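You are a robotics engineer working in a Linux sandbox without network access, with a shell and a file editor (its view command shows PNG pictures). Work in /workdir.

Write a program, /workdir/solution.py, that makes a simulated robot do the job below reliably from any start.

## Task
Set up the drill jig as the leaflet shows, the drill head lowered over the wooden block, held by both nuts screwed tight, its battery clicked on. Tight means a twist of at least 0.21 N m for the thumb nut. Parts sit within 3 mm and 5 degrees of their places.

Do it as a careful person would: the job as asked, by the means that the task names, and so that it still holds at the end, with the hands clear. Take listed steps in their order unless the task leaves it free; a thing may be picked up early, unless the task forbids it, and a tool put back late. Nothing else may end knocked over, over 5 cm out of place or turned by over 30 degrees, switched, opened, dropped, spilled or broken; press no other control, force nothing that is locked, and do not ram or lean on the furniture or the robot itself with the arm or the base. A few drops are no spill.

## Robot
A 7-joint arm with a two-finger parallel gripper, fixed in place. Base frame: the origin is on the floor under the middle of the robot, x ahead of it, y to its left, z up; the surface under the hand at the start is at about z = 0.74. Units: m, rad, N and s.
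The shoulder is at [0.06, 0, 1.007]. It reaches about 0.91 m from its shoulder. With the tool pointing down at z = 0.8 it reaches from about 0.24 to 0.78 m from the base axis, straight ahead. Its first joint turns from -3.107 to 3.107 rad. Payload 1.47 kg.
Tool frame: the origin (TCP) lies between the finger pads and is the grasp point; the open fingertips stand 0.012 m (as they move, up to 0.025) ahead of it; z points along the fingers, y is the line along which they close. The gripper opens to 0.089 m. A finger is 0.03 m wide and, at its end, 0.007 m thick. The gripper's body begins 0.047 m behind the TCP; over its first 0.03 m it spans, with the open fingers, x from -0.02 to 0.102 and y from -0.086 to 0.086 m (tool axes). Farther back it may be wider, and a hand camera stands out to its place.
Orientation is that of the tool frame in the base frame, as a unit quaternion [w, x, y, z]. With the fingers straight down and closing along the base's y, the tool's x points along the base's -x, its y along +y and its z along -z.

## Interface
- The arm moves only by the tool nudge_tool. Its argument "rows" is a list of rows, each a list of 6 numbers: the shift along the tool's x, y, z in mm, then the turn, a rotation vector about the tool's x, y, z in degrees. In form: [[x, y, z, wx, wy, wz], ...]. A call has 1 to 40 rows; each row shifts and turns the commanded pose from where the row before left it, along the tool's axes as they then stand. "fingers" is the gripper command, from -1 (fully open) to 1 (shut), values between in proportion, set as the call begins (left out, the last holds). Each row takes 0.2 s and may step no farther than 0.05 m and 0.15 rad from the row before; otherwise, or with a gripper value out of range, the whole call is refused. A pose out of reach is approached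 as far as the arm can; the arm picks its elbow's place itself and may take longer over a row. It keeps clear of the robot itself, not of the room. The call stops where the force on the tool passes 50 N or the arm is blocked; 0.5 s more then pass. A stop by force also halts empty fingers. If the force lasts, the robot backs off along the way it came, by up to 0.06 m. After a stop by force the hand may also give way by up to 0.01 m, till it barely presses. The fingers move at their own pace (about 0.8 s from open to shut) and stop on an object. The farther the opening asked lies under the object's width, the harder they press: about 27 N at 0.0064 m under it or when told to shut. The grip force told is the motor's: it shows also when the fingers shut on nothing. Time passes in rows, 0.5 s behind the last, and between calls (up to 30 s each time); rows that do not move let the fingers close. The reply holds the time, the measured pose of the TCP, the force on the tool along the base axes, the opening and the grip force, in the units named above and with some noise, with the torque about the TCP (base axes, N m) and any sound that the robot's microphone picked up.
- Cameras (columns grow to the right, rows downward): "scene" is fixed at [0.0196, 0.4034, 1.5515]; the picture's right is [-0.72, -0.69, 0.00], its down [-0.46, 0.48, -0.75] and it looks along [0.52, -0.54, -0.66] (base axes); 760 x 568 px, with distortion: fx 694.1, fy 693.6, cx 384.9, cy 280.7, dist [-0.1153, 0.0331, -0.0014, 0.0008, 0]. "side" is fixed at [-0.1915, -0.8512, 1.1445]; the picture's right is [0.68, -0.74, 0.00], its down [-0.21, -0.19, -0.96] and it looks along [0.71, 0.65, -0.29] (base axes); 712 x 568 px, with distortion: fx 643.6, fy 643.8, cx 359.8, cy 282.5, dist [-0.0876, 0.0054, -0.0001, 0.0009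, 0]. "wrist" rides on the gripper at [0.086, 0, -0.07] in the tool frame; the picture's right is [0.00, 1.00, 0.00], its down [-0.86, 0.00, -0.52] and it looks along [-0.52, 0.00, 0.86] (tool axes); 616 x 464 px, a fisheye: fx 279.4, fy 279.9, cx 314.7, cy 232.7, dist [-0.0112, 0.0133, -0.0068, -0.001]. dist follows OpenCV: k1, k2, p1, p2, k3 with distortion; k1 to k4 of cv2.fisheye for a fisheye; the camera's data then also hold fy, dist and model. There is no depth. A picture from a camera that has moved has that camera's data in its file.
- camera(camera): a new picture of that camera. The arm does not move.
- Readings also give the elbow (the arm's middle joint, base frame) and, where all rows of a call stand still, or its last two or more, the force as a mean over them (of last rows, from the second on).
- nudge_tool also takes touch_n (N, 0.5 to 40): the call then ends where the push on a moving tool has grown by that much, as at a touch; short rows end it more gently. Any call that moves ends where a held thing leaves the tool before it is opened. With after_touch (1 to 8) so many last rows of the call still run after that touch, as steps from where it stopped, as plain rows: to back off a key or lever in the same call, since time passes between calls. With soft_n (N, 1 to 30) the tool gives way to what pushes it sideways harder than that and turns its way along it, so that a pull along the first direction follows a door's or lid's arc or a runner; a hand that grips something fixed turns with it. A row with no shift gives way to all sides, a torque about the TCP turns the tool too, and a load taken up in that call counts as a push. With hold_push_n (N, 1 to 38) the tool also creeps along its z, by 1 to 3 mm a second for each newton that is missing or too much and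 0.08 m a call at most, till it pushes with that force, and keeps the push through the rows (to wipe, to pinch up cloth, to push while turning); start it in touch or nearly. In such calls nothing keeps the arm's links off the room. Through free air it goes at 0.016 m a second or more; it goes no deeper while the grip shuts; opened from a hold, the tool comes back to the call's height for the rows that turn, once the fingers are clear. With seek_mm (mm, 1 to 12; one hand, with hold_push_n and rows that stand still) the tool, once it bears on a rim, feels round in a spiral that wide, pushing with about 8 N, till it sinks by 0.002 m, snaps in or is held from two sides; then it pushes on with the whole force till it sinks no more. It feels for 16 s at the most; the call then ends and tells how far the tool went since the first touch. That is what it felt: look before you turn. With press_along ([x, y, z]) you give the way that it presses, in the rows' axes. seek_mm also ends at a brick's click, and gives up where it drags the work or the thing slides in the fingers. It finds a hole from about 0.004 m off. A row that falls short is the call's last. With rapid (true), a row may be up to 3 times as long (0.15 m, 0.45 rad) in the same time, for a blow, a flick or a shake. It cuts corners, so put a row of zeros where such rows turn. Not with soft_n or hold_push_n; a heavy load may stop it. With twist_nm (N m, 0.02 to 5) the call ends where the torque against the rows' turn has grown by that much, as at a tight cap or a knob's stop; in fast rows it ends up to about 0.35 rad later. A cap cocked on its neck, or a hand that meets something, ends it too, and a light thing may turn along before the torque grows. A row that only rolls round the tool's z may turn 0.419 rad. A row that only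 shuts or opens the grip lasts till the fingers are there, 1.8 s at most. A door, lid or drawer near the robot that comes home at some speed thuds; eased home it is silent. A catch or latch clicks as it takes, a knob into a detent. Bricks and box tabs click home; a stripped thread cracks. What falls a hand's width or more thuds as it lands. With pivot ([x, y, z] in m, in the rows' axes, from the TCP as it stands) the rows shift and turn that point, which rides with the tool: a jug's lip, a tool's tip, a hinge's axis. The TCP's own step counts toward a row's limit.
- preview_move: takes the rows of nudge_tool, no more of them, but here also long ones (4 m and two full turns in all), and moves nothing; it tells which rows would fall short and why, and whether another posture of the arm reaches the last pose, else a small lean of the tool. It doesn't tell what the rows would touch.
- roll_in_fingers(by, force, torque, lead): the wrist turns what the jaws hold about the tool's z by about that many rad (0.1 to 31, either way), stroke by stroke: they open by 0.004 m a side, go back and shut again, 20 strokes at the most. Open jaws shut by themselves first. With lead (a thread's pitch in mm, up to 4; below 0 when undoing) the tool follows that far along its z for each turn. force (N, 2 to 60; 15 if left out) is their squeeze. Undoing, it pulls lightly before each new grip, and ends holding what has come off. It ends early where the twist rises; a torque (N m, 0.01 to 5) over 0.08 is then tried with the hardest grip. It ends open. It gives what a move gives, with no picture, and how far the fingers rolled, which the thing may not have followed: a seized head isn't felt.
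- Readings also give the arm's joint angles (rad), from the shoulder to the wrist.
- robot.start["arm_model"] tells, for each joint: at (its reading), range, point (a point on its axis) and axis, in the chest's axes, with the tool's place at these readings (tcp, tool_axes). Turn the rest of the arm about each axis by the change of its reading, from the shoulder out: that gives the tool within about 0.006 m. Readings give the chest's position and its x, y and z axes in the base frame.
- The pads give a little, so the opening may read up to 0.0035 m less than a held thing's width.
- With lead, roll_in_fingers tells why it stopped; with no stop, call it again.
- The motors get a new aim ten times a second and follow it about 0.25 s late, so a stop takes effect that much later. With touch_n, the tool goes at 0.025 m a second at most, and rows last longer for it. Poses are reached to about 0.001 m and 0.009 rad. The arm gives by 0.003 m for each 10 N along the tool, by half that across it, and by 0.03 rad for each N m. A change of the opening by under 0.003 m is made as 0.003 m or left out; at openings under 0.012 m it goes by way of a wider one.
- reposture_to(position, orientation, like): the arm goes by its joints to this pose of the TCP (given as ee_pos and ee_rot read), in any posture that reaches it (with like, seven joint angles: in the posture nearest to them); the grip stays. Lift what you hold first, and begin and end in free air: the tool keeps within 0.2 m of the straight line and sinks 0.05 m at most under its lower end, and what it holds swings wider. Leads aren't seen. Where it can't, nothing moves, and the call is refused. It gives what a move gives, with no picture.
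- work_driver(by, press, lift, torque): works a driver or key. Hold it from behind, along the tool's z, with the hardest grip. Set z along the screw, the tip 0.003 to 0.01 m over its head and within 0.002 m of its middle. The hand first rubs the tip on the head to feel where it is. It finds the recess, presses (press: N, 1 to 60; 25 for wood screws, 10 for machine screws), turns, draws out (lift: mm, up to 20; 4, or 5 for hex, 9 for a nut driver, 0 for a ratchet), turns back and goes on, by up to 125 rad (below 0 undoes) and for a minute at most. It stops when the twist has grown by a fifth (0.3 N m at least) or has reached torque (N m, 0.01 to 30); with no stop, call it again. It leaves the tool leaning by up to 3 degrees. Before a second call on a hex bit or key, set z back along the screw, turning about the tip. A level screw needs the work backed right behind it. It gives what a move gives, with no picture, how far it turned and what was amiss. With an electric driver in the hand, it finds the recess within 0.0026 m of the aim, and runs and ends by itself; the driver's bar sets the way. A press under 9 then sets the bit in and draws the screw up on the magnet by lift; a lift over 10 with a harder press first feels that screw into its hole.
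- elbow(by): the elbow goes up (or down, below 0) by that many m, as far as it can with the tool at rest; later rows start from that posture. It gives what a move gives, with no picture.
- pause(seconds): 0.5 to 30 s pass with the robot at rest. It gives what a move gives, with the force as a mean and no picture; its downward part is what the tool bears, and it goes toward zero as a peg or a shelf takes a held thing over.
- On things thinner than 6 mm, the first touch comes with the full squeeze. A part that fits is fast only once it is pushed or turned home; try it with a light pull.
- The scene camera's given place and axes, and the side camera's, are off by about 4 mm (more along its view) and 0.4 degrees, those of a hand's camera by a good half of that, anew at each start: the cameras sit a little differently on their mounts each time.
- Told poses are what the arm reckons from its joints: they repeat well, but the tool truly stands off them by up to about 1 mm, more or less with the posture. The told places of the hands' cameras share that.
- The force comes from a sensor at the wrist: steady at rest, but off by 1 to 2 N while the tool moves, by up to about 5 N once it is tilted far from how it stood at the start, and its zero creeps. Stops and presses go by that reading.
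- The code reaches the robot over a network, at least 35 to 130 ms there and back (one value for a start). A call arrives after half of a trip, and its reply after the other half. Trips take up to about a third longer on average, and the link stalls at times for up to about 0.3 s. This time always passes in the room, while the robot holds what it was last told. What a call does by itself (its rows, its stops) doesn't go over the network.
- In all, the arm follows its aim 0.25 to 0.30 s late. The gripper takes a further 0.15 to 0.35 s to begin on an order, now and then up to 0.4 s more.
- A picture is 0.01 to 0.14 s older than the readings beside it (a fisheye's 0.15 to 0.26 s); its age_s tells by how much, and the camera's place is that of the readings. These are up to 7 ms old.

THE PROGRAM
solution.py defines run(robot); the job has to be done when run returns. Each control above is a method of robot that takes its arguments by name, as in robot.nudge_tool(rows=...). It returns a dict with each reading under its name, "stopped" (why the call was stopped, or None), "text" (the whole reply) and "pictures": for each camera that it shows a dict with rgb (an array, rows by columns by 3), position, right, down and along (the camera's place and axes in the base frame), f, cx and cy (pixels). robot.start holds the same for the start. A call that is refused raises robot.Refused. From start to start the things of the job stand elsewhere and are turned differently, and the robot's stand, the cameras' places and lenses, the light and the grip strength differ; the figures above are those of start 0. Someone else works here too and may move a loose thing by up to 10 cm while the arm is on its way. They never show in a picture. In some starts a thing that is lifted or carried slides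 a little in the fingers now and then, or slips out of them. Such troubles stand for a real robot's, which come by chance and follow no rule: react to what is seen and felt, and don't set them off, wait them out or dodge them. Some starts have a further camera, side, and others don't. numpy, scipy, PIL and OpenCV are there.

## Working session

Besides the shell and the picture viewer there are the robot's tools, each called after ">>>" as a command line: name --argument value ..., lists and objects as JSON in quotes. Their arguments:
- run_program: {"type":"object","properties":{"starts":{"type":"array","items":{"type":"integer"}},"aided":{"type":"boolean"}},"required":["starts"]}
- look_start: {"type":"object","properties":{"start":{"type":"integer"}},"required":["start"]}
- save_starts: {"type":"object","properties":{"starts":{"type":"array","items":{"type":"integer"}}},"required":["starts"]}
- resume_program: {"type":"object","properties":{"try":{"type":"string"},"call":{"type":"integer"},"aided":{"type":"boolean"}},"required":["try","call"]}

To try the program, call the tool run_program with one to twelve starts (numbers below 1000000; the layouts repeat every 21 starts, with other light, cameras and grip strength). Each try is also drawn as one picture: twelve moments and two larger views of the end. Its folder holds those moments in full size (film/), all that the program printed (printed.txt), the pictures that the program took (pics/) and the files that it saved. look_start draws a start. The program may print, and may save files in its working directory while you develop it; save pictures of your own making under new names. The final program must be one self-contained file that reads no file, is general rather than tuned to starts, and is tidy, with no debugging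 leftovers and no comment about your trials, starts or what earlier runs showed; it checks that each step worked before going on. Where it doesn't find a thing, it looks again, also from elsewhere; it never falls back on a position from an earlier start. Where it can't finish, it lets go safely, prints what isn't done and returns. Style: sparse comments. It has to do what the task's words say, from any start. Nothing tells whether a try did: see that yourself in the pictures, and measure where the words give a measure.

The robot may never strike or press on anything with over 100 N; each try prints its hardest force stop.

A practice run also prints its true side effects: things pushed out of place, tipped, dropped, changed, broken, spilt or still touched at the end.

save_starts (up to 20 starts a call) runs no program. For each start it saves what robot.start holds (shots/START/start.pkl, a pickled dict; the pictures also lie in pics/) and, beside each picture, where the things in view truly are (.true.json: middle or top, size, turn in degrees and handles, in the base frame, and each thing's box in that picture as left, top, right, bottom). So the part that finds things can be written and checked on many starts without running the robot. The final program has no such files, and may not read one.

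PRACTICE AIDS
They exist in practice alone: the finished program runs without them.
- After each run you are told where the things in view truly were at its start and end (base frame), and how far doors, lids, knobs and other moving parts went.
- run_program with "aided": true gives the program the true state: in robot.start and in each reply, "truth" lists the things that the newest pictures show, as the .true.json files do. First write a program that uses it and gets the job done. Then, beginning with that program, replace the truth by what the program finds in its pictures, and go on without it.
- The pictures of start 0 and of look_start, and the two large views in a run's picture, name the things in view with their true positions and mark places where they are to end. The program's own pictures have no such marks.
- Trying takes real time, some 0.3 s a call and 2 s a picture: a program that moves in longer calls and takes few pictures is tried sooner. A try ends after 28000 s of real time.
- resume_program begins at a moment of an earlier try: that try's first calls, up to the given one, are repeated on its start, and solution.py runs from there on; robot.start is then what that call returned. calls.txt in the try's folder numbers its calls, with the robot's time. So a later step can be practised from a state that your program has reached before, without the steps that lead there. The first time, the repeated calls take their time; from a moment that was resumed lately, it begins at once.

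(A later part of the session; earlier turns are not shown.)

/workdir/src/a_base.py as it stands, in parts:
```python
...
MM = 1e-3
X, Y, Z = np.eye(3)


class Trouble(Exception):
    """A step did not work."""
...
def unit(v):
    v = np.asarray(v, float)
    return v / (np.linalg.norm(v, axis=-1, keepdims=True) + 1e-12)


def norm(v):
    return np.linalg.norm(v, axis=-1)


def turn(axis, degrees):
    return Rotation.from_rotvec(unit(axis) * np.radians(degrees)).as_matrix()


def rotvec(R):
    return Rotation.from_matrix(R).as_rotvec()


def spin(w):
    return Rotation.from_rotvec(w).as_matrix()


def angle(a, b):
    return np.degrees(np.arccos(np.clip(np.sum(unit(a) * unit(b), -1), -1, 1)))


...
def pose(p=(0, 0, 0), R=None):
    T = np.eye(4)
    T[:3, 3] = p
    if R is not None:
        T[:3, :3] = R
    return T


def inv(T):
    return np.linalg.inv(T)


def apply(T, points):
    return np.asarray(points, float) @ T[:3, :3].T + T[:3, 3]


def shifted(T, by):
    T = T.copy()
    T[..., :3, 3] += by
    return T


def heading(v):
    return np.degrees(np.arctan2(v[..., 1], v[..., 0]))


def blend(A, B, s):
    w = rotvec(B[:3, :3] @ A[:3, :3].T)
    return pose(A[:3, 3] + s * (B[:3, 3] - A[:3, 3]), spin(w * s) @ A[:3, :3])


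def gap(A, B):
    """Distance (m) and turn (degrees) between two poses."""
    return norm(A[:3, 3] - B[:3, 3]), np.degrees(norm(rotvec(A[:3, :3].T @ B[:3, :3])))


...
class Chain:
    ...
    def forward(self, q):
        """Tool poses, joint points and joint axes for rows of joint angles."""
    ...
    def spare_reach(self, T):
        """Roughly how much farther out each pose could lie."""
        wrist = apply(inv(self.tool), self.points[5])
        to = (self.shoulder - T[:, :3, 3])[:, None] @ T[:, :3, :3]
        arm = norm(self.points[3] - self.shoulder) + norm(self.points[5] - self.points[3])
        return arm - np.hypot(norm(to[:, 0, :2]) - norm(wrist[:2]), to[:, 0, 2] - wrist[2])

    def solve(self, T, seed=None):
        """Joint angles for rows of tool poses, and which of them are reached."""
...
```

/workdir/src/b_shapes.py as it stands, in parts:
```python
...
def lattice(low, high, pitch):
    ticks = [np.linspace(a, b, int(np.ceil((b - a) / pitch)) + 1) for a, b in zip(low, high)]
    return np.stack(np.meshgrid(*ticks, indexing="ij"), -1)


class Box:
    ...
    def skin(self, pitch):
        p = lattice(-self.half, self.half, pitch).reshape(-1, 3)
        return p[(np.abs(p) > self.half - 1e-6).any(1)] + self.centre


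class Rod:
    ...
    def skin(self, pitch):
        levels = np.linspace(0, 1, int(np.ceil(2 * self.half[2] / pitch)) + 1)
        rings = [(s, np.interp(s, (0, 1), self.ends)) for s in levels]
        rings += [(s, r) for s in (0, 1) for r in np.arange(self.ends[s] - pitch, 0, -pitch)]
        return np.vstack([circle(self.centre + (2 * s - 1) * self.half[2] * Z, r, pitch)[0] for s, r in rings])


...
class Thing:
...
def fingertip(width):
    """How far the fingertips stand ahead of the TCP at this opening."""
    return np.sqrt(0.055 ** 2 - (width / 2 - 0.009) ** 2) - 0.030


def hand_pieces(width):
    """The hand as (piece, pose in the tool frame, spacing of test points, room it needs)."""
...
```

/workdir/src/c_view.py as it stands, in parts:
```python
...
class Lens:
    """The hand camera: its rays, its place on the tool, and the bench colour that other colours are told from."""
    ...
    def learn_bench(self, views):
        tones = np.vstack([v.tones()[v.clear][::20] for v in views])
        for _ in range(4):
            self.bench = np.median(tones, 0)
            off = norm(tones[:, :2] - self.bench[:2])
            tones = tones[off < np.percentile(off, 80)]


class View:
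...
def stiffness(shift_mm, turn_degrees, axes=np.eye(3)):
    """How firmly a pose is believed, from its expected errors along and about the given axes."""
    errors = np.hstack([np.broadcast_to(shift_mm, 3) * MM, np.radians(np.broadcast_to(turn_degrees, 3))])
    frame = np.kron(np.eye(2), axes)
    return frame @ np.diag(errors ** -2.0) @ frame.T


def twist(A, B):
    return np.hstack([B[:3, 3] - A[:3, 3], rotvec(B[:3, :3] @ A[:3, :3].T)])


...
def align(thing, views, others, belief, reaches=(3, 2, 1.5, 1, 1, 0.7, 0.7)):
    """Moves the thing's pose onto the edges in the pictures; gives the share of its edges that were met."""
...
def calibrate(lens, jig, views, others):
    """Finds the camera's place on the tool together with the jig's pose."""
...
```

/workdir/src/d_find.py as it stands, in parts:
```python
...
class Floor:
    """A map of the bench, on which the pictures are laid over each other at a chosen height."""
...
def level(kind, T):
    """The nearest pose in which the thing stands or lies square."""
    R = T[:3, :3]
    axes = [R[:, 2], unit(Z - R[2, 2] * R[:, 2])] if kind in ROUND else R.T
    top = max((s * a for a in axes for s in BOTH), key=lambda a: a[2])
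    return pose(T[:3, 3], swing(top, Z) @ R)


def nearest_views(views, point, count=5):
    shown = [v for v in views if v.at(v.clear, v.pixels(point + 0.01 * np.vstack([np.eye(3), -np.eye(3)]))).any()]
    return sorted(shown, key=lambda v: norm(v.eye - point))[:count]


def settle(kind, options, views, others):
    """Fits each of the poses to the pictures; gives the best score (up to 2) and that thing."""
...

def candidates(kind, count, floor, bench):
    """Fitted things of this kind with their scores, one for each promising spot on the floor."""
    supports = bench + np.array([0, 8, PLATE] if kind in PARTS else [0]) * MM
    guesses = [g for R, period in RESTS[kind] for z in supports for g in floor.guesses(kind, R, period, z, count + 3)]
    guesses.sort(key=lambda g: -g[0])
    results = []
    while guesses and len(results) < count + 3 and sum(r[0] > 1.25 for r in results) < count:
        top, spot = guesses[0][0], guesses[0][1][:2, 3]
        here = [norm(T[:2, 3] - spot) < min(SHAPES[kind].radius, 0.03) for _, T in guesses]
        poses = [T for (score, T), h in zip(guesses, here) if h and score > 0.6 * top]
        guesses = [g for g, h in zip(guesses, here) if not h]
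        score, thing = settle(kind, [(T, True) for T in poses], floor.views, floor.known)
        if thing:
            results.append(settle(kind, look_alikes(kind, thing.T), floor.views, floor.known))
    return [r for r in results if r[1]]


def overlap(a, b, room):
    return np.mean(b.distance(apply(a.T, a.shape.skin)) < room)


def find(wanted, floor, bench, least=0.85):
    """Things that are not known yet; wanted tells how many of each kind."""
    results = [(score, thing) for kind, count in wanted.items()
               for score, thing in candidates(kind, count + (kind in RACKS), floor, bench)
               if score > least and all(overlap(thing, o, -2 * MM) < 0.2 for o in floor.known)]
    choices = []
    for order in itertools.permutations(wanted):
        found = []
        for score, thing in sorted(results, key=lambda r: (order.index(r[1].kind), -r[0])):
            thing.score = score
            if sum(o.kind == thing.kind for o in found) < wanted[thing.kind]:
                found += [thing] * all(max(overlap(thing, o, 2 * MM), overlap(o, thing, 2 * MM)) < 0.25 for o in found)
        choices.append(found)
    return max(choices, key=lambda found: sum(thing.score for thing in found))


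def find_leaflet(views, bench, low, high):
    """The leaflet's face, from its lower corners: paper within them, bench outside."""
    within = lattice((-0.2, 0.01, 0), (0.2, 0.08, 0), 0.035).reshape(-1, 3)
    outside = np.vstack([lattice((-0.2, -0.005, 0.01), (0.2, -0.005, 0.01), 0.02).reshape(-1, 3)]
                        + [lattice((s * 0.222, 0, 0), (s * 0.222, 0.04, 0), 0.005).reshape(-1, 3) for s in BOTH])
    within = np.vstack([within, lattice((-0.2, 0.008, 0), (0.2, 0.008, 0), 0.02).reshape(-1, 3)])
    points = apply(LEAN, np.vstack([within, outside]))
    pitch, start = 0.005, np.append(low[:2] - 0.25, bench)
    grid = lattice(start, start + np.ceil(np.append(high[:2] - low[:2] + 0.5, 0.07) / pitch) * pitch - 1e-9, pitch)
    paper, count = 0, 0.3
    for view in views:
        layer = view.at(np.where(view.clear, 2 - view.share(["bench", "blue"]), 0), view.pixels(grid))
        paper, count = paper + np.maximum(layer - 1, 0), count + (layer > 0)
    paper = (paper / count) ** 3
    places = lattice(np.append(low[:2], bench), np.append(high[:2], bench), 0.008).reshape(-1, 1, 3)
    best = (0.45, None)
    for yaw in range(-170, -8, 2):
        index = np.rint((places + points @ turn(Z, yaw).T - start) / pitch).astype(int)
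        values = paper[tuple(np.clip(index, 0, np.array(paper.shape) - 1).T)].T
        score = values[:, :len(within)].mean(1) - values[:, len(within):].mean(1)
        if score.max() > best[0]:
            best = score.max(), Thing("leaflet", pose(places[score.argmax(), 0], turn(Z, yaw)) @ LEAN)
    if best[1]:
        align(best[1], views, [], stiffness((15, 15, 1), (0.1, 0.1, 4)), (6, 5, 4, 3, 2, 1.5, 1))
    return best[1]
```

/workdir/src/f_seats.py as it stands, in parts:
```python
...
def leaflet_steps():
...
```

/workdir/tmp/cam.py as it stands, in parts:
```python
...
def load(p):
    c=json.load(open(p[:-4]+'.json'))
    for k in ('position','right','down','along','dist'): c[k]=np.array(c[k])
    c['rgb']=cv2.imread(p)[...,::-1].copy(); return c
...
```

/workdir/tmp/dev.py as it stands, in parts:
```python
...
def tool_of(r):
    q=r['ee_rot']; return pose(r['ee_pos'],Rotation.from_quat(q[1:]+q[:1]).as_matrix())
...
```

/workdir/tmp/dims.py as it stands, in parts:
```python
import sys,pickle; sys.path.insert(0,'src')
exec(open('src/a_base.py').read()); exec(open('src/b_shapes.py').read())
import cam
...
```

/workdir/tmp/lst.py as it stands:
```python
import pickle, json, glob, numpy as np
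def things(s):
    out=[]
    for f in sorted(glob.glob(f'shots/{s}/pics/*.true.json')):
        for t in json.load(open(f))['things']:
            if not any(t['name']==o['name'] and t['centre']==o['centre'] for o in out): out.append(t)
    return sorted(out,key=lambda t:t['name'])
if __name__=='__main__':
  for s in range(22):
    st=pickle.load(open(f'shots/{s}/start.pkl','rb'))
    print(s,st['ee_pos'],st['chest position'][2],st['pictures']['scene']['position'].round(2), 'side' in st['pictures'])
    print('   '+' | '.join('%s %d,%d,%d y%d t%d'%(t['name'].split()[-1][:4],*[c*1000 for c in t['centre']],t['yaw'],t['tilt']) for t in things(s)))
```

```bash
cd /workdir && python3 - <<'E'
import re
def sub(f,pairs):
    s=open(f).read()
    for a,b in pairs:
        assert a in s,(f,a)
        s=s.replace(a,b)
    open(f,'w').write(s)
sub('src/a_base.py',[("X, Y, Z = np.eye(3)\n","X, Y, Z = np.eye(3)\nBENCH = 0.74\nOPEN = 0.089\n")])
sub('src/d_find.py',[("def candidates(kind, count, floor, bench):","def candidates(kind, count, floor):"),("supports = bench +","supports = BENCH +"),
("def find(wanted, floor, bench, least=0.85):","def find(wanted, floor, least=0.85):"),("floor, bench)\n","floor)\n"),
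("def find_leaflet(views, bench, low, high):","def find_leaflet(views, low, high):"),("- 0.25, bench)","- 0.25, BENCH)"),("np.append(low[:2], bench), np.append(high[:2], bench)","np.append(low[:2], BENCH), np.append(high[:2], BENCH)"),
("all(overlap(thing, o, -2 * MM) < 0.2 for o in floor.known)]","(kind in RACKS or all(overlap(thing, o, -2 * MM) < 0.2 for o in floor.known))]")])
sub('src/e_arm.py',[("OPEN = 0.089\n\n\n",""),("things, bench=-np.inf, far=0.03","things, far=0.03"),("points[..., 2] - bench - need","points[..., 2] - BENCH - need"),
])
E
cat > src/e_arm.py <<'E'


# ---------------------------------------------------------------- the arm

STILL = [0] * 6


def line(A, B, speed=0.15, rate=35):
    """The poses from A to B, one for each row, at this speed (m/s) and rate (degrees/s)."""
    distance, degrees = gap(A, B)
    count = int(max(distance / speed, degrees / rate) / 0.2) + 1
    return [blend(A, B, s) for s in np.linspace(0, 1, count + 1)[1:]]


class Arm:
    def __init__(self, robot):
        self.robot, self.chain = robot, Chain(robot.start)
        self.note(robot.start)
        self.lens = Lens(robot.start["pictures"]["wrist"], self.T)

    def note(self, reply):
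        self.reply, self.stopped = reply, reply.get("stopped")
        self.T = pose(reply["ee_pos"], Rotation.from_quat(np.roll(reply["ee_rot"], -1)).as_matrix())
        self.q, self.width = np.array(reply["joint angles"]), reply["width"]
        self.force, self.torque = np.array(reply.get("mean force", reply["ft_force"])), np.array(reply["torque"])

    def call(self, control, **arguments):
        try:
            self.note(getattr(self.robot, control)(**arguments))
        except self.robot.Refused as refusal:
            raise Trouble(f"the robot refused a move: {refusal}") from None

    def follow(self, poses, rest=0, **options):
        """Goes through the poses, one to a row; tells whether it got to the last."""
        for first in range(0, len(poses), 36):
            way = [self.T] + poses[first:first + 36]
            steps = [inv(a) @ b for a, b in zip(way, way[1:])]
            rows = [[*(s[:3, 3] / MM), *np.degrees(rotvec(s[:3, :3]))] for s in steps] + [STILL] * rest
            self.call("nudge_tool", rows=np.round(rows, 4).tolist(), **options)
            distance, degrees = gap(self.T, way[-1])
            if self.stopped or distance > 4 * MM or degrees > 2.5:
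                return False
        return True

    def move(self, target, speed=0.15, **options):
        return self.follow(line(self.T, target, speed), **options)

    def go(self, target, speed=0.15, **options):
        if not self.move(target, speed, **options):
            raise Trouble(self.stopped or "the arm fell short of its aim")

    def go_exactly(self, target, speed=0.1):
        for _ in range(3):
            self.go(target, speed, rest=2)
            distance, degrees = gap(self.T, target)
            if distance < 0.22 * MM and degrees < 0.2:
                break

    def swing_to(self, target, q):
        quaternion = np.roll(Rotation.from_matrix(target[:3, :3]).as_quat(), 1)
        self.call("reposture_to", position=target[:3, 3].tolist(), orientation=quaternion.tolist(), like=q.tolist())
        if self.stopped:
            raise Trouble(self.stopped)

    def set_opening(self, width):
        self.call("nudge_tool", rows=[STILL] * 2, fingers=float(np.clip(1 - 2 * width / OPEN, -1, 1)))

    def rest(self):
        self.call("pause", seconds=0.5)

    def look(self):
        self.rest()
        picture = self.robot.camera(camera="wrist")["pictures"]["wrist"]
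        return View(self.lens, picture, self.T[:3, 3], self.width)


# ---------------------------------------------------------------- room to move

@functools.cache
def hand_points(width_mm):
    """Test points on the hand, and the room that each needs."""
    parts = [(apply(T, piece.skin(pitch * MM)), need * MM) for piece, T, pitch, need in hand_pieces(width_mm * MM)]
    return np.vstack([p for p, _ in parts]), np.hstack([np.full(len(p), need) for p, need in parts])


def carried(poses, points):
    return points @ poses[:, :3, :3].transpose(0, 2, 1) + poses[:, None, :3, 3]


def room(points, need, things, floor=-np.inf, far=0.03):
    """For each row of points, the least room to spare."""
    spare = np.minimum((points[..., 2] - floor - need).min(1), far)
    low, high = points.min(1), points.max(1)
    reach = far + np.max(need)
    for thing in things:
        near = norm(np.clip(thing.p, low, high) - thing.p) < thing.shape.radius + reach
        if near.any():
            spare[near] = np.minimum(spare[near], (thing.distance(points[near], reach) - need).min(1))
    return spare


def hand_room(poses, width, things, floor=-np.inf, stride=1):
    points, need = hand_points(round(width / MM))
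    return room(carried(np.array(poses), points[::stride]), need[::stride], things, floor)


def link_room(chain, q, things):
    joints = chain.forward(q)[1]
    forearm = joints[:, None, 3] + np.linspace(0, 1, 9)[:, None] * (joints[:, None, 5] - joints[:, None, 3])
    return room(forearm, np.linspace(0.11, 0.06, 9), things, BENCH)


def awkwardness(chain, q):
    """Grows as joints near their ends and as the arm stretches out or swings its elbow aside."""
    slack = np.minimum(q - chain.low, chain.high - q).min(1)
    return np.maximum(0.6 - slack, 0) * 2 + np.maximum(0.9 - q[:, 3], 0) * 2 + np.abs(q[:, 2])


# ---------------------------------------------------------------- grasps

# Faces to pinch: closing axis, width, their span across that axis and along z, the depth worth having (mm).
GRIPS = {
    "pin": [(Y, 14, (0, 0), (-12, 20), 20)],
    "sleeve": [(Y, 21.6, (0, 0), (19, 49.5), 22)],
    "washer": [(Y, 23, (0, 0), (-2.5, 2.5), 4.6)],
    "nut": [(Y, 29.6, (0, 0), (-8, 8), 11)],
    "board": [(Y, 50, (-16, 16), (-6, 6), 11)],
    "block": [(Y, 50, (-16, 16), (-9, 9), 15)],
    "battery": [(Y, 42, (-19, 19), (-17, 17), 22), (X, 39, (-21, 21), (-17, 17), 22)],
    "head": [(X, 49, (-23, 23), (11, 67), 36)],
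}
# Further faces, good only for fetching a part nearer.
FETCH_GRIPS = {
    "board": [(Y, 50, (s * 16, s * 48), (-6, 6), 11) for s in BOTH],
    "block": [(Y, 50, (s * 16, s * 48), (-9, 9), 15) for s in BOTH],
    "head": [(X, 27.7, (0, 0), (-20, -7), 30)],
}


@functools.cache
def grasps(kind, fetching):
    """Tool poses in the part's frame, with their widths, costs and a number shared by those alike but for symmetry."""
    poses, widths, costs, families = [], [], [], []
    pitches = np.unique(np.hstack([np.arange(-30, 31, 5), [-12, 12], np.arange(-180, 180, 7.5)]))
    spins = np.arange(0, 360, 10 if kind in ROUND else 180)
    faces = GRIPS[kind] + FETCH_GRIPS.get(kind, []) * fetching
    for number, (axis, width, across, along, worth) in enumerate(faces):
        face = lattice((min(across), along[0]), (max(across), along[1]), worth / 14).reshape(-1, 2)
        face = face @ np.array([np.cross(axis, Z), Z])
        middle = face.mean(0)
        ample = np.sum((face[:, 2] > along[1] - worth) & (norm(face[:, :2] - middle[:2]) < 14.5))
        for pitch, aside in itertools.product(pitches, (0, -6, 6, -11, 11)):
            z = turn(axis, pitch) @ -Z
            R = np.stack([np.cross(axis, z), axis, z], 1)
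            spots = (face - middle) @ R - aside * X
            spots = spots[np.abs(spots[:, 0]) < 14.5, 2]
            for depth in spots.min() + worth * np.array([0.4, 0.55, 0.7, 0.82, 0.92, 1.0, 1.15, 1.3, 1.5]):
                held = np.sum((spots < depth) & (spots > depth - 40)) / ample
                if held < 0.33:
                    continue
                G = pose((middle + R @ [aside, 0, depth]) * MM - fingertip(width * MM) * z, R)
                cost = 3 * abs(1 - held) + abs(aside) / 10 + abs((depth - spots.min()) / worth - 1) / 3
                poses += [pose(R=turn(Z, s)) @ G for s in spins]
                widths += [width * MM] * len(spins)
                costs += [cost + 2 * (number >= len(GRIPS[kind]))] * len(spins)
                families += [len(poses)] * len(spins)
    return np.array(poses), np.array(widths), np.array(costs), np.array(families)


class Transfer:
    """A way to take a thing to a goal: the grasp, the openings before and after, and the arm's postures."""

    def __init__(self, grasp, width, opening, q):
        self.grasp, self.width, self.opening, self.q = grasp, width, opening, q
        self.goal = self.goal_q = self.release = None


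def rising(T, height):
    return [shifted(T, h * Z) for h in np.linspace(0, height, int(height / 0.012) + 2)]


class Planner:
    def __init__(self, chain, things):
        self.chain, self.things = chain, things

    def picks(self, thing, others, fetching, allowed=None):
        """Grasps that can be taken where the thing lies, best first, each with its family."""
        G, widths, costs, families = grasps(thing.kind, fetching)
        T = thing.T @ G
        lean = angle(T[:, :3, 2], -Z)
        lowest = T[:, 2, 3] + T[:, 2, 2] * fingertip(widths) - np.abs(T[:, 2, 0]) * 0.0155 - np.abs(T[:, 2, 1]) * widths / 2
        spare = self.chain.spare_reach(T)
        usable = (lean < 68) & (lowest > BENCH + 0.4 * MM) & (spare > 2 * MM)
        if allowed:
            usable &= allowed(G)
        facing = angle(T[:, :2, 0], T[:, :2, 3] - self.chain.shoulder[:2])
        costs = costs + lean / 25 + (facing / 180) ** 3 * 0.3 + np.maximum(0.02 - spare, 0) * 60
        order = np.flatnonzero(usable)[np.argsort(costs[usable])]
        for batch in np.array_split(order, len(order) // 60 + 1)[:25]:
            found = []
            for width in np.unique(widths[batch]):
                found += self.free_picks(thing, others, batch[widths[batch] == width], T, width)
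            for extra, i, opening, q in sorted(found, key=lambda f: f[0] + costs[f[1]]):
                yield Transfer(G[i], widths[i], opening, q), families[i]

    def free_picks(self, thing, others, batch, T, width):
        batch = batch[hand_room(T[batch], width, others, BENCH) > 0]
        found = []
        for slack in (16 * MM, 10 * MM, 6 * MM):
            if not len(batch):
                break
            spare = hand_room(T[batch], width + slack, others)
            fits = (spare > 0) & (hand_room(T[batch], width + slack, [thing]) > 0)
            if fits.any():
                q, reached = self.chain.solve(T[batch[fits]])
                reached &= link_room(self.chain, q, others) > 0
                extra = awkwardness(self.chain, q) + np.maximum(1 - spare[fits] / 0.006, 0) + (0.016 - slack) * 60
                found += [(e, i, width + slack, a) for e, i, a, ok in zip(extra, batch[fits], q, reached) if ok]
            batch = batch[~fits]
        return found

    def place(self, thing, others, way, goals, lift):
        """Completes the transfer with the best of the goals that its grasp can serve."""
        T = goals @ way.grasp
        usable = (angle(T[:, :3, 2], -Z) < 68) & (self.chain.spare_reach(T) > 0.01)
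        if usable.any():
            usable[usable] = hand_room(T[usable], way.width, others, BENCH) > 0
        if not usable.any():
            return False
        goals, T = goals[usable], T[usable]
        q, reached = self.chain.solve(T)
        reached &= self.chain.solve(shifted(T, lift * Z), q)[1] & (link_room(self.chain, q, others) > 0)
        tight = np.maximum(1 - hand_room(shifted(T, 4 * MM * Z), way.width + 8 * MM, others) / 0.006, 0)
        for i in np.argsort(awkwardness(self.chain, q) + tight + np.abs(q[:, 6]) / 30)[:8]:
            for slack in (16 * MM, 8 * MM) * bool(reached[i]):
                around = others + [Thing(thing.kind, goals[i])]
                if hand_room(rising(T[i], lift), way.width + slack, around).min() > 0:
                    way.goal, way.goal_q, way.release = goals[i], q[i], way.width + slack
                    return True
        return False

    def transfer(self, thing, goals, lift, fetching=False, allowed=None, ignoring=()):
        others = [t for t in self.things if t is not thing and t not in ignoring]
        hopeless = set()
        for way, family in self.picks(thing, others, fetching, allowed):
            if family in hopeless:
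                continue
            if not self.place(thing, others, way, np.array(goals), lift):
                hopeless.add(family)
            elif hand_room(rising(thing.T @ way.grasp, 0.1), way.opening, others + [thing]).min() > 0:
                return way
            if len(hopeless) > 120:
                break
        return None
E
cat > src/g_job.py <<'E'


# ---------------------------------------------------------------- the job

DOWN = np.diag([1.0, -1, -1])
AREA = np.array([0.2, -0.8]), np.array([0.96, 0.55])
CLEAR = 0.024


class Job:
    def __init__(self, robot):
        self.arm = Arm(robot)
        self.chain, self.lens = self.arm.chain, self.arm.lens
        self.things, self.jig = [], None
        self.held, self.in_hand = None, None
        self.planner = Planner(self.chain, self.things)
        self.seats = leaflet_steps()

    def besides(self, thing):
        return [t for t in self.things if t is not thing]

    # ---- getting about

    def spare(self, poses):
        """The room that the hand, and what it holds, has in each pose."""
        spare = hand_room(poses, self.arm.width, self.things, BENCH, 3)
        if self.held:
            points = carried(np.array(poses) @ self.in_hand, self.held.shape.skin[::2])
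            spare = np.minimum(spare, room(points, 0, self.things, BENCH))
        return spare

    def free_above(self, T, q):
        """The lowest pose over this one that has room all round, or the roomiest in reach, and its posture."""
        poses = np.array(rising(T, 0.33))
        postures, reached = self.chain.solve(poses, q)
        reached[0] = True
        best = np.argmax(np.where(np.cumprod(reached), np.minimum(self.spare(poses), CLEAR), -1))
        return poses[best], postures[best]

    def route(self, start, end):
        """Postures to pass through: the arm rears back at the shoulder as far as it must to clear everything."""
        ends = self.spare(self.chain.forward(np.array([start, end]))[0]).min()
        best = (0.0, None)
        for back in sorted(itertools.product((0, 0.12, 0.25, 0.4, 0.6), repeat=2), key=sum):
            stops = [start, start - back[0] * np.eye(7)[1], end - back[1] * np.eye(7)[1], end]
            q = np.vstack([np.linspace(a, b, int(np.abs(b - a) @ [30, 30, 20, 20, 15, 15, 5]) + 2)
                           for a, b in zip(stops, stops[1:])])
            spare = min(self.spare(self.chain.forward(q)[0]).min(), link_room(self.chain, q, self.things).min() + 0.02)
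            if spare > best[0]:
                best = spare, [stop for stop, by in zip(stops[1:], back) if by]
            if spare > 0.75 * min(ends, CLEAR):
                break
        if best[1] is None:
            raise Trouble("there is no free way for the arm")
        return best[1]

    def travel(self, target, q=None):
        """Brings the hand to free air above the pose."""
        arm = self.arm
        postures, reached = self.chain.solve(target[None], q)
        if not reached[0]:
            raise Trouble("a place is out of reach")
        above, end = self.free_above(target, postures[0])
        self.rise()
        for stop in self.route(arm.q, end):
            arm.swing_to(self.chain.forward(stop[None])[0][0], stop)
        arm.swing_to(above, end)

    def rise(self):
        above = self.free_above(self.arm.T, self.arm.q)[0]
        if gap(above, self.arm.T)[0] > MM:
            self.arm.go(above)

    # ---- looking

    def overhead(self, spot, height=0.35):
        """The pose from which the camera looks down on the spot."""
        R = turn(Z, heading(spot[:2] - self.chain.shoulder[:2])) @ turn(Y, -28) @ DOWN
        return pose(np.append(spot[:2], BENCH + height) - R @ self.lens.mount[:3, 3], R)

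    def look_from(self, T, q=None):
        self.travel(T, q)
        return self.arm.look()

    def survey(self):
        spots = [(0.42, -0.54), (0.68, -0.5), (0.68, -0.12), (0.68, 0.28), (0.42, 0.3), (0.42, -0.12)]
        views = [self.look_from(self.overhead(np.array(spot))) for spot in spots]
        self.lens.learn_bench(views)
        self.things += find({"jig": 1}, Floor(views, [], *AREA, 4 * MM))
        self.jig = self.things[0]
        self.jig.T[2, 3] = BENCH + PLATE * MM
        self.things += filter(None, [find_leaflet(views, np.array([0.6, -0.5]), np.array([1.15, 0.5]))])
        close = []
        for yaw in (-135, -45, 45, 135):
            R = turn(Z, heading(self.jig.p - self.chain.shoulder) + yaw) @ DOWN
            close.append(self.look_from(pose(self.jig.p + 0.19 * Z - 0.02 * R[:, 0], R)))
        calibrate(self.lens, self.jig, close + nearest_views(views, self.jig.p, 2), [])
        views += close
        tall = find({"head": 1, "sleeve": 2}, Floor(views, self.things, *AREA, 3 * MM), 0.6)
        self.things += find(dict.fromkeys(RACKS, 1), Floor(views, self.things + tall, *AREA, 3 * MM), 0.6)
        for kind, count in PARTS.items():
            pitch = (2 if SHAPES[kind].radius < 0.04 else 3) * MM
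            self.things += find({kind: count}, Floor(views, self.things, *AREA, pitch))
        for thing in self.things:
            if thing.kind in PARTS:
                thing.T = shifted(thing.T, max(BENCH - apply(thing.T, thing.shape.skin)[:, 2].min(), 0) * Z)

    # ---- handling

    def pick(self, thing, way):
        arm = self.arm
        arm.set_opening(OPEN)
        T = thing.T @ way.grasp
        aside = -0.08 * unit(T[:3, 0] * [1, 1, 0])
        try:
            views = [self.look_from(shifted(T, aside + 0.06 * Z), way.q)]
        except Trouble:
            views = []
        views.append(self.look_from(shifted(T, 0.04 * Z), way.q))
        score, seen = settle(thing.kind, [(thing.T, False), (level(thing.kind, thing.T), True)], views, self.besides(thing))
        log("pick", thing.kind, score, "moved", twist(thing.T, seen.T) * SC, "err", err(seen))
        thing.T = seen.T
        T = thing.T @ way.grasp
        arm.set_opening(way.opening)
        arm.go(shifted(T, (arm.T[2, 3] - T[2, 3]) * Z))
        arm.go(shifted(T, 4 * MM * Z), 0.025, touch_n=6)
        arm.go_exactly(T, 0.01)
        arm.set_opening(0)
        log("  width", arm.width / MM, arm.force, twist(T, arm.T) * SC)
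        if abs(arm.width - way.width) > 5 * MM:
            raise Trouble(f"the fingers missed the {thing.kind}")
        self.things.remove(thing)
        self.held, self.in_hand = thing, inv(way.grasp)
        arm.go(shifted(T, 0.02 * Z), 0.03)

    def measure(self):
        view = self.arm.look()
        R = self.arm.T[:3, :3]
        self.held.T = was = self.arm.T @ self.in_hand
        a = align(self.held, [view], self.things, stiffness((2, 0.3, 2), (0.5, 5, 0.5), R))
        jig = Thing("jig", self.jig.T)
        b = align(jig, [view], self.besides(self.jig) + [self.held], stiffness(0.5, 0.02), (1.5, 1, 0.7, 0.7))
        log("  held", a, np.kron(np.eye(2), R.T) @ twist(was, self.held.T) * SC, "err", err(self.held), "jig", b, R.T @ (jig.p - self.jig.p) / MM)
        return jig

    def fit(self, seat):
        arm = self.arm
        for thing in [t for t in self.things if t.kind == seat.kind and not t.fitted]:
            way = self.planner.transfer(thing, seat.goals(self.jig), seat.entry + 0.02, allowed=seat.allows)
            if way:
                break
        else:
            raise Trouble(f"no way to take the {seat.kind}")
        self.pick(thing, way)
        T = way.goal @ way.grasp
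        self.travel(shifted(T, (seat.entry + 0.01) * Z), way.goal_q)
        arm.go_exactly(shifted(T, (seat.entry + 0.008) * Z))
        self.measure()
        ok = arm.move(T, 0.01, touch_n=4)
        arm.rest()
        log("  down", ok, arm.stopped, twist(T, arm.T) * SC, arm.force, arm.torque)
        self.measure()
        if seat.kind == "nut":
            for _ in range(5):
                arm.call("roll_in_fingers", by=25, force=15, torque=0.3, lead=1.25)
                log(arm.reply["text"])
                if arm.stopped:
                    break
        elif seat.kind == "battery":
            arm.call("nudge_tool", rows=[STILL] * 15, hold_push_n=26)
            log(arm.reply["text"])
        elif arm.T[2, 3] > T[2, 3] + 2.5 * MM:
            arm.call("nudge_tool", rows=[STILL] * 5, hold_push_n=8, seek_mm=3, press_along=(-arm.T[2, :3]).tolist())
            log(arm.reply["text"], twist(T, arm.T) * SC)
        arm.set_opening(way.release)
        thing.T, thing.fitted, self.held = self.jig.T @ seat.T, True, None
        self.things.append(thing)
        self.rise()
        view = arm.look()
        score, seen = settle(thing.kind, [(thing.T, False)], [view], self.besides(thing))
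        log("  seated", score, twist(thing.T, seen.T) * SC, "err", err(thing))


def run(robot):
    job = Job(robot)
    job.survey()
    log_world(job)
    for seat in job.seats:
        job.fit(seat)
E
cat > tmp/tail.py <<'E'


# ======== dev tail
import pickle, time, traceback
np.set_printoptions(precision=2, suppress=True, linewidth=250)
SC = np.array([1000] * 3 + [57.3] * 3)
KIND={'waste board':'board','wooden block':'block','stop pin':'pin','depth sleeve':'sleeve','thick washer':'washer','small drill head':'head','thumb nut':'nut','battery pack':'battery'}
DEV = dict(n=0, pics=0, truth=[], t=0, out=None, log=[])
def log(*a):
    if DEV['out'] is None: DEV['out'] = open('log.txt', 'w')
    print('%d/%d/%.0fs' % (DEV['n'], DEV['pics'], DEV['t']), *[round(float(x), 2) if isinstance(x, (float, np.floating)) else x for x in a], file=DEV['out'], flush=True)
def err(th):
    c = [th.p - t['centre'] for t in DEV['truth'] if KIND.get(t['name']) == th.kind]
    return (min(c, key=norm) * 1000).round(1) if c else None
def log_world(job):
    log('jig', job.jig.p * 1000, heading(job.jig.T[:3, 0]), 'mount', twist(job.lens.told, job.lens.mount) * SC)
    log(' | '.join('%s %d,%d,%d %.2f' % (t.kind, *(t.p * 1000), getattr(t, 'score', 0)) for t in job.things))
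class Spy:
    def __init__(self, robot):
        self.r, self.start, self.Refused = robot, robot.start, robot.Refused
    def __getattr__(self, name):
        def f(**k):
            DEV['n'] += 1
            try: r = getattr(self.r, name)(**k)
            except self.Refused as e:
                DEV['log'].append((name, k, str(e))); log('REFUSED', name, e); raise
            DEV['log'].append((name, k, r))
            if r.get('pictures'): DEV['pics'] += 1; DEV['truth'] = r.get('truth', [])
            DEV['t'] = r.get('time_s', DEV['t'])
            if r.get('stopped') and 'touch_n' not in k: log('STOP', name, r['stopped'])
            for key in r:
                if 'sound' in key or 'heard' in key: log('SOUND', key, r[key])
            return r
        return f
_run = run
def run(robot):
    t0 = time.process_time()
    try: _run(Spy(robot))
    except Exception:
        log(traceback.format_exc()); print('EXC', traceback.format_exc()[-200:])
    finally:
        log('cpu', time.process_time() - t0)
        if not hasattr(robot, 'replay'): pickle.dump((robot.start, DEV['log']), open('log.pkl', 'wb'))
E
cat > build.sh <<'E'
#!/bin/bash
cd /workdir; cat src/*.py > solution.py; cat tmp/tail.py $@ >> solution.py; python3 -m py_compile solution.py && wc -l solution.py
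E
chmod +x build.sh; ./build.sh; sed -i 's/,\.74)/)/g; s/,\.74,/,/g' tmp/findall.py tmp/plantest.py
```

```text
1273 solution.py
```

>>> run_program --starts '[8]' --aided true

```text
start 8: the program ran to its end; ended at 642 s after 358 calls; force stops 0; side effects: none; picture: runs/009_start8/film.png
truly, at the start (base frame, m): waste board middle [0.69, -0.144, 0.746], turned 150.0 degrees; wooden block middle [0.438, 0.254, 0.749], turned 139.0 degrees; stop pin middle [0.401, -0.035, 0.764], turned 132.0 degrees; depth sleeve middle [0.615, 0.23, 0.797], turned -90.0 degrees; thick washer middle [0.52, -0.335, 0.758], turned -90.0 degrees; stop pin middle [0.515, 0.014, 0.764], turned -80.0 degrees; depth sleeve middle [0.615, 0.17, 0.797], turned -90.0 degrees; thick washer middle [0.524, -0.433, 0.75], turned -91.0 degrees; small drill head middle [0.61, -0.405, 0.827], turned -90.0 degrees; thumb nut middle [0.383, -0.207, 0.748], turned 174.0 degrees; thumb nut middle [0.345, -0.397, 0.748], turned 114.0 degrees; battery pack middle [0.704, -0.417, 0.757], turned 35.0 degrees
truly, at the end (base frame, m): waste board middle [0.535, -0.151, 0.762], turned 90.0 degrees; wooden block middle [0.535, -0.15, 0.777], turned 90.0 degrees; stop pin middle [0.502, -0.115, 0.768], turned -154.0 degrees; depth sleeve middle [0.535, -0.228, 0.805], turned -134.0 degrees; thick washer middle [0.535, -0.229, 0.875], turned -105.0 degrees; stop pin middle [0.502, -0.185, 0.768], turned -110.0 degrees; depth sleeve middle [0.535, -0.073, 0.805], turned -119.0 degrees; thick washer middle [0.535, -0.072, 0.875], turned -90.0 degrees; small drill head middle [0.535, -0.15, 0.862], turned -90.0 degrees; thumb nut middle [0.383, -0.207, 0.748], turned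 174.0 degrees; thumb nut middle [0.535, -0.072, 0.889], turned -176.0 degrees; battery pack middle [0.704, -0.417, 0.757], turned 35.0 degrees; leaflet middle [0.927, -0.023, 0.873], turned -95.0 degrees
EXC tion.py", line 1230, in run
    job.fit(seat)
    ~~~~~~~^^^^^^
  File "solution.py", line 1194, in fit
    raise Trouble(f"no way to take the {seat.kind}")
<run_path>.Trouble: no way to take the nut
```

```bash
cd /workdir; cut -c1-900 runs/009_start8/log.txt
```

```text
30/10/45s jig [ 535.09 -149.84  755.87] -89.96 mount [-2.85  1.83 -1.31  0.25  0.    0.06]
30/10/45s jig 535,-149,755 1.58 | leaflet 835,-14,742 0.00 | stand 610,-404,739 1.60 | tray 519,-409,739 1.36 | sleeve rack 615,200,740 1.51 | pin rack 605,65,739 1.69 | sleeve 614,170,797 1.55 | sleeve 614,230,797 1.53 | block 437,254,749 1.77 | board 690,-143,746 1.59 | battery 704,-416,757 0.98 | head 609,-404,827 1.34 | nut 380,-207,754 1.37 | nut 345,-396,748 1.31 | pin 401,-34,764 1.66 | pin 515,14,764 1.65 | washer 524,-432,750 1.52 | washer 520,-334,758 1.48
37/12/83s pick pin 1.67 moved [-0.05 -0.36  0.18  0.03  0.01 -3.46] err [0.1 0.2 0.6]
44/12/94s   width 13.9 [-0.01 -0.5  -0.36] [ 0.16  0.26 -0.56  0.31  0.33  0.2 ]
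52/13/104s   held 0.6 [ 0.17  0.21 -0.55 -0.22  0.24  0.  ] err [-0.1  0.5  0.3] jig 0.62 [-0.26  0.15 -0.5 ]
54/13/108s   down True None [0.18 0.17 0.6  0.06 0.   0.01] [-0.53 -0.58  0.05] [ 0.09 -0.08  0.  ]
56/14/109s   held 0.64 [-0.02  0.12 -0.3  -0.04  0.53  0.  ] err [0.3 0.3 0.6] jig 0.59 [-0.24  0.2  -0.81]
60/15/113s   seated 1.58 [ 0.34  0.08 -0.01  0.42  0.03  6.89] err [ 0.1  0.2 -0.3]
69/17/125s pick pin 1.66 moved [ 0.09 -0.5   0.31  0.01 -0.01  0.91] err [0.4 0.4 0.5]
76/17/138s   width 13.5 [-0.2  -0.71 -0.14] [ 0.17  0.99 -0.04  0.44 -0.11 -0.07]
86/18/150s   held 0.59 [-0.38  0.19 -0.21 -0.16 -0.15 -0.  ] err [-0.2 -0.   1. ] jig 0.58 [-0.03  0.25 -0.29]
88/18/154s   down True None [ 0.23  0.07  0.61  0.26  0.04 -0.05] [-0.85 -0.85  0.74] [ 0.12 -0.11  0.  ]
90/19/155s   held 0.67 [-0.04  0.11 -0.32  0.01  0.37 -0.  ] err [0.2 0.3 0.9] jig 0.57 [-0.26  0.13 -0.41]
94/20/159s   seated 1.6 [-0.08  0.13  0.79  0.42  0.3  -5.29] err [ 0.1  0.2 -0.1]
103/22/169s pick board 1.59 moved [-0.88 -0.21 -0.18  0.01  0.01 -0.14] err [-0.5  0.  -0.2]
110/22/180s   width 50.2 [-0.34 -0.73 -0.22] [ 0.17  0.09  0.43  0.6   0.4  -0.34]
118/23/191s   held 0.77 [-0.34 -0.02  0.91 -0.18  0.04 -0.14] err [-0.5  1.5 -0.7] jig 0.51 [-0.29  0.29 -0.08]
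120/23/197s   down True None [ 0.22 -0.08  1.34  0.05 -0.07 -0.33] [-0.77 -0.45  0.77] [ 0.17 -0.06  0.01]
122/24/198s   held 0.68 [ 1.14  0.31  0.38 -0.11 -0.48 -0.31] err [-0.   0.1 -0.4] jig 0.42 [-0.3   0.16 -0.32]
126/25/202s   seated 1.61 [-0.3   0.2  -1.69  1.56 -0.33 -0.29] err [ 0.1  1.2 -0.1]
134/27/211s pick block 1.64 moved [ 0.13 -0.37 -0.31  0.03  0.06  0.12] err [-0.4  0.3  0.6]
141/27/224s   width 50.2 [-0.41 -0.78 -0.2 ] [ 0.14 -0.48 -0.33  0.34  0.08  0.09]
150/28/236s   held 0.56 [-1.38 -0.02  0.7  -0.35 -2.53 -0.92] err [-0.1  1.5 -0.3] jig 0.56 [-0.26  0.15 -0.04]
152/28/241s   down True None [-0.58 -0.11  0.99 -0.18 -0.18  0.  ] [-0.32 -0.51 -0.99] [ 0.1  -0.09 -0.02]
154/29/242s   held 0.68 [ 0.83  0.01 -0.04  0.01  0.34 -0.03] err [ 0.6 -0.8 -0.3] jig 0.43 [-0.27  0.13 -0.06]
158/30/246s   seated 1.76 [-0.42  0.11  0.81  0.14 -0.09  0.07] err [ 0.1  0.2 -0.1]
167/32/258s pick sleeve 1.62 moved [ 0.31 -0.06  0.3   0.04  0.05  0.01] err [0.2 0.2 1.1]
174/32/269s   width 21.1 [-0.81 -1.01 -0.49] [-0.07 -0.17 -0.3   0.5   0.07  0.02]
182/33/278s   held 0.67 [ 0.12  0.3  -0.46 -0.13 -0.33 -0.  ] err [0.7 0.2 1.4] jig 0.62 [ 0.27 -0.1   0.31]
186/33/296s   down False None [ 0.38 -0.12  0.87  0.14 -0.05  0.09] [-0.34 -1.03 -0.55] [ 0.18 -0.05  0.01]
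188/34/297s   held 0.72 [-0.25  0.23  0.19 -0.4   0.03  0.  ] err [0.1 0.1 0.8] jig 0.57 [-0.05  0.3  -0.25]
192/35/301s   seated 1.59 [-0.15 -0.37 -0.86  0.11 -0.01  0.  ] err [-0.   1.3  0.2]
199/37/310s pick sleeve 1.6 moved [ 0.12 -0.15  0.23  0.03  0.06  0.06] err [0.  0.  0.9]
206/37/321s   width 21.1 [-0.24 -0.82 -0.88] [ 0.64  0.62 -0.28  0.05 -0.03 -0.48]
214/38/330s   held 0.65 [-1.45  0.26  0.44 -0.17 -0.03  0.  ] err [ 0.3  1.1 -0.2] jig 0.65 [-0.3  -0.55  0.13]
218/38/348s   down True None [ 0.58 -0.53  1.36 -0.18  0.14 -0.11] [ 4.76 -2.45  0.45] [ 0.14 -0.11  0.  ]
220/39/349s   held 0.66 [ 0.6  -0.08 -1.97  0.09 -0.44  0.  ] err [ 1.1 -0.6  1.8] jig 0.53 [-0.2   0.18 -0.22]
224/40/354s   seated 1.61 [ 0.73 -0.48  2.    0.59  0.22 -0.  ] err [0.1 0.3 0.6]
231/42/363s pick head 1.51 moved [-0.15 -0.42 -0.45  0.07  0.05  0.05] err [-0.2  0.1 -0.1]
238/42/375s   width 50.2 [-0.86 -0.69 -0.26] [ 0.19 -0.22  0.01  0.29 -0.26  0.44]
247/43/387s   held 0.64 [-0.58  0.29  0.02 -0.27  0.13  0.25] err [-0.8  0.2 -0.4] jig 0.57 [-0.37 -0.12  0.14]
249/43/393s   down True None [ 0.4   0.22  0.36  0.15 -0.05 -0.27] [-1.44 -1.86 -6.75] [ 0.17 -0.07  0.04]
251/44/394s   held 0.62 [-0.58  0.31  0.1  -0.28  0.22  0.09] err [-0.3  0.5  0. ] jig 0.54 [-0.21 -0.01  0.21]
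255/45/398s   seated 1.52 [-0.09  0.25 -0.39  0.21 -0.17 -0.36] err [-0.   0.4 -0.1]
264/47/411s pick washer 1.56 moved [-0.   -0.65  0.4   0.01  0.   -0.  ] err [ 0.7 -0.2  1. ]
271/47/422s   width 22.8 [-0.65 -0.67 -0.91] [ 0.01 -0.01 -0.84  0.2  -0.1  -0.15]
281/48/433s   held 0.6 [-0.5   0.18 -0.63  0.03  0.02 -0.  ] err [-0.4  0.3  0.1] jig 0.62 [0.02 0.06 0.13]
283/48/438s   down True None [ 0.53  0.17  0.33 -0.38  0.57  0.42] [-0.34 -0.75 -0.58] [ 0.13 -0.06  0.02]
285/49/439s   held 0.42 [-0.56  0.06 -0.52  0.04 -0.27  0.  ] err [-0.2  0.8 -0.1] jig 0.59 [0.1  0.3  0.04]
289/50/443s   seated 1.42 [-0.98  0.8  -1.57 -3.27  7.2  -0.04] err [-0.1  0.5  0.2]
300/52/458s pick washer 1.54 moved [-0.09 -0.51  0.83  0.    0.   -0.  ] err [ 0.1 -0.2  1.3]
307/52/469s   width 22.8 [-0.57 -0.88 -0.68] [-0.36  0.67  0.09 -0.43  0.16  0.01]
316/53/481s   held 0.45 [ 0.43  0.13  0.03  0.07 -0.6   0.  ] err [-0.1  0.4  1.3] jig 0.57 [ 0.07 -0.16 -0.31]
318/53/486s   down True None [ 0.13 -0.23  0.61 -0.11 -0.19 -0.06] [-0.38 -0.41  1.08] [0.09 0.01 0.02]
320/54/487s   held 0.4 [ 0.51 -0.03  0.21  0.06  0.44 -0.  ] err [0.4 0.8 1. ] jig 0.59 [-0.06  0.   -0.33]
324/55/491s   seated 1.31 [ 0.18 -1.15  1.45  1.98  0.31 -0.01] err [-0.   1.5  0.6]
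332/57/502s pick nut 1.31 moved [-0.49  0.13 -1.53  0.    0.    0.  ] err [-0.1  1.  -1.5]
339/57/513s   width 30.0 [-0.39 -0.49 -1.18] [-0.27 -0.07  0.44 -0.05 -0.1   0.45]
348/58/525s   held 0.4 [-0.46  0.08  0.36 -0.1  -1.61 -0.  ] err [-0.6  1.7 -1. ] jig 0.62 [-0.14 -0.11  0.15]
350/58/528s   down False None [ 0.14 -0.16 14.84  0.11 -0.29  0.06] [-0.71 -0.15 -1.1 ] [0.06 0.   0.01]
352/59/529s   held 0.42 [-0.91  0.12  0.75 -0.1  -2.   -0.  ] err [-1.4  2.  -2.2] jig 0.64 [-0.04  0.13  0.06]
353/59/596s time_s: 595.5
ee_pos: [0.5352, -0.0721, 0.9198]
ee_rot: [-0.004, -0.174, 0.985, 0.005]
ft_force: [0.0, -0.3, -0.8]
mean force: [-0.02, -0.44, -0.81]
torque: [0.07, 0.02, 0.02]
width: 0.0452
grip_force: 0.1
joint angles: [0.005, 0.094, -0.162, 2.068, 0.028, 0.991, 2.62]
elbow: [0.139, -0.0079, 1.2939]
chest position: [-0.0, 0.0001, 1.0071]
chest axes: [[1.0, 0.0, 0.0], [0.0, 1.0, 0.0], [0.0, 0.0, 1.0]]
fingers rolled: 17.628
strokes: 7
354/59/638s STOP roll_in_fingers the grip shut on nothing
354/59/638s time_s: 637.7
ee_pos: [0.5361, -0.0726, 0.9212]
ee_rot: [-0.008, 0.985, 0.174, 0.002]
ft_force: [-0.2, -1.1, 0.0]
mean force: [-0.1, -1.29, 0.13]
torque: [0.06, 0.05, 0.03]
width: 0.0
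grip_force: 22.7
joint angles: [-0.112, 0.087, -0.047, 2.073, 0.023, 0.981, -0.522]
elbow: [0.1368, -0.011, 1.2941]
chest position: [-0.0, 0.0001, 1.0071]
chest axes: [[1.0, 0.0, 0.0], [0.0, 1.0, 0.0], [0.0, 0.0, 1.0]]
fingers rolled: 6.283
strokes: 3
stopped: the grip shut on nothing
358/60/641s   seated 1.53 [-0.12 -0.45  3.01 -4.9  16.22 -0.06] err [-0.1  0.5 -3.3]
358/60/641s Traceback (most recent call last):
  File "solution.py", line 1268, in run
    try: _run(Spy(robot))
         ~~~~^^^^^^^^^^^^
  File "solution.py", line 1230, in run
    job.fit(seat)
    ~~~~~~~^^^^^^
  File "solution.py", line 1194, in fit
    raise Trouble(f"no way to take the {seat.kind}")
<run_path>.Trouble: no way to take the nut

358/60/641s cpu 84.58
```

View /workdir/runs/009_start8/film.png

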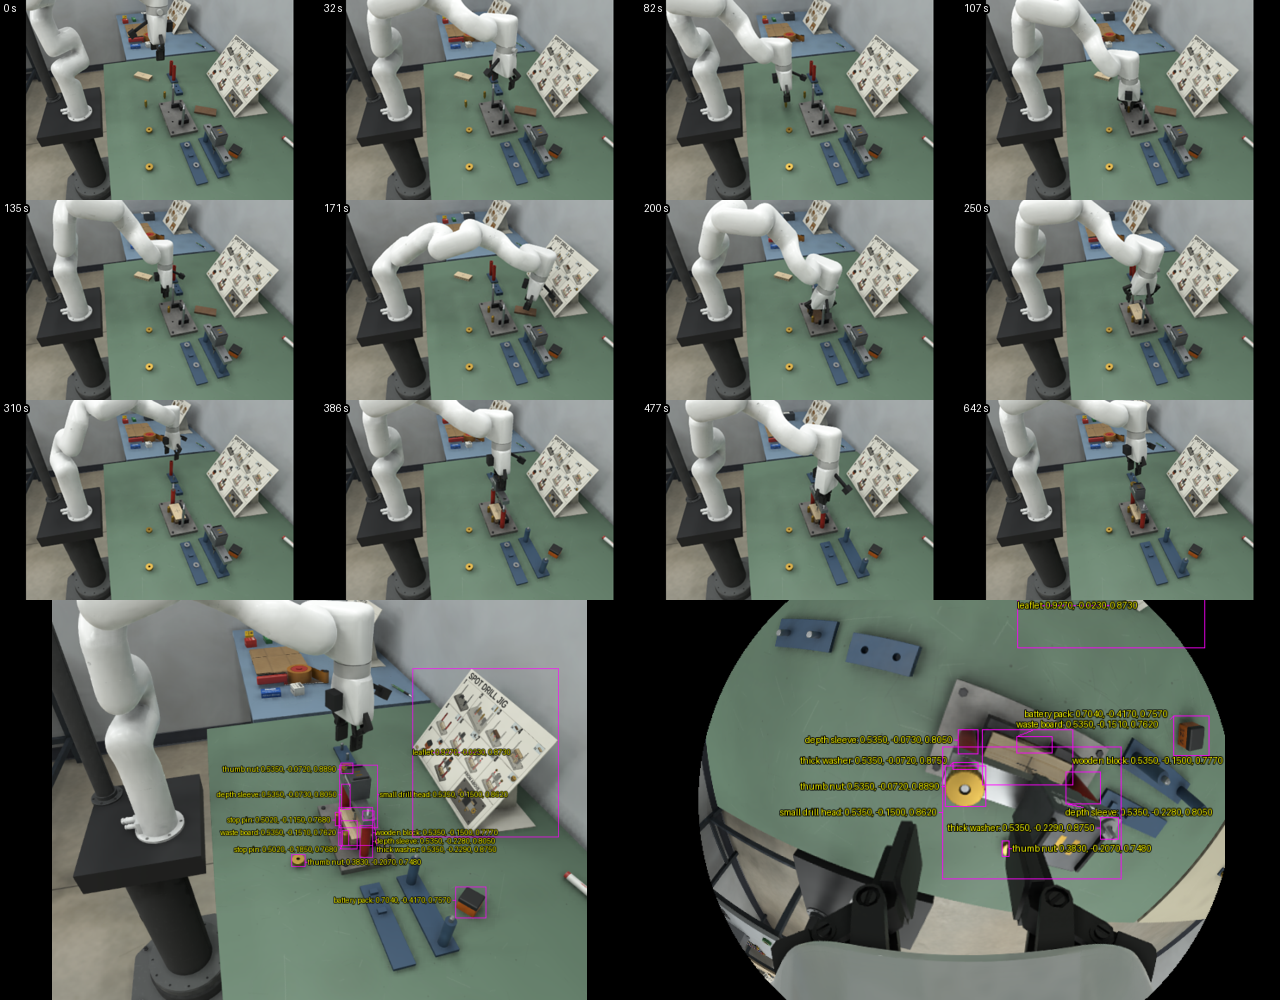

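```bash
cd /workdir && cat >> tmp/dev.py <<'E'
SC = np.array([1000] * 3 + [57.3] * 3)
def runlog(name):
    return pickle.load(open(glob.glob(f'/workdir/runs/{name}/log.pkl')[0],'rb'))
STD={'time_s','ee_pos','ee_rot','ft_force','torque','width','grip_force','joint angles','elbow','chest position','chest axes','text','pictures','truth','mean force'}
def calls(name,a,b):
    st,L=runlog(name); T=tool_of(st); t=0
    for i,(n,k,r) in enumerate(L,1):
        if n=='camera' or isinstance(r,str): continue
        A=T
        for row in k.get('rows',[]): A=A@pose(np.array(row[:3])*MM,spin(np.radians(row[3:])))
        if n=='reposture_to': A=tool_of(dict(ee_pos=k['position'],ee_rot=k['orientation']))
        N=tool_of(r)
        if a<=i<=b: print(i,n[:5],len(k.get('rows',[])),'%.1fs'%(r['time_s']-t),{x:np.round(y,2).tolist() for x,y in k.items() if x not in('rows','position','orientation','like','seconds')},'ask',(twist(T,A)*SC)[:3].round(1),'err',(twist(A,N)*SC).round(1),'F',np.round(r.get('mean force',r['ft_force']),1),'w%.1f'%(r['width']*1000),{x:y for x,y in r.items() if x not in STD and y is not None} or '')
        T=N; t=r['time_s']
E
cat > tmp/calls.py <<'E'
from dev import *
for a in sys.argv[2:]: calls(sys.argv[1],*map(int,a.split('-')))
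E
python3 tmp/calls.py 009_start8 70-88 183-187 211-219 349-351
```

```text
Traceback (most recent call last):
  File "/workdir/tmp/calls.py", line 2, in <module>
    for a in sys.argv[2:]: calls(sys.argv[1],*map(int,a.split('-')))
                           ~~~~~^^^^^^^^^^^^^^^^^^^^^^^^^^^^^^^^^^^^
  File "/workdir/tmp/dev.py", line 38, in calls
    st,L=runlog(name); T=tool_of(st); t=0
         ~~~~~~^^^^^^
  File "/workdir/tmp/dev.py", line 35, in runlog
    return pickle.load(open(glob.glob(f'/workdir/runs/{name}/log.pkl')[0],'rb'))
                            ~~~~~~~~~~~~~~~~~~~~~~~~~~~~~~~~~~~~~~~~~~^^^
IndexError: list index out of range
```

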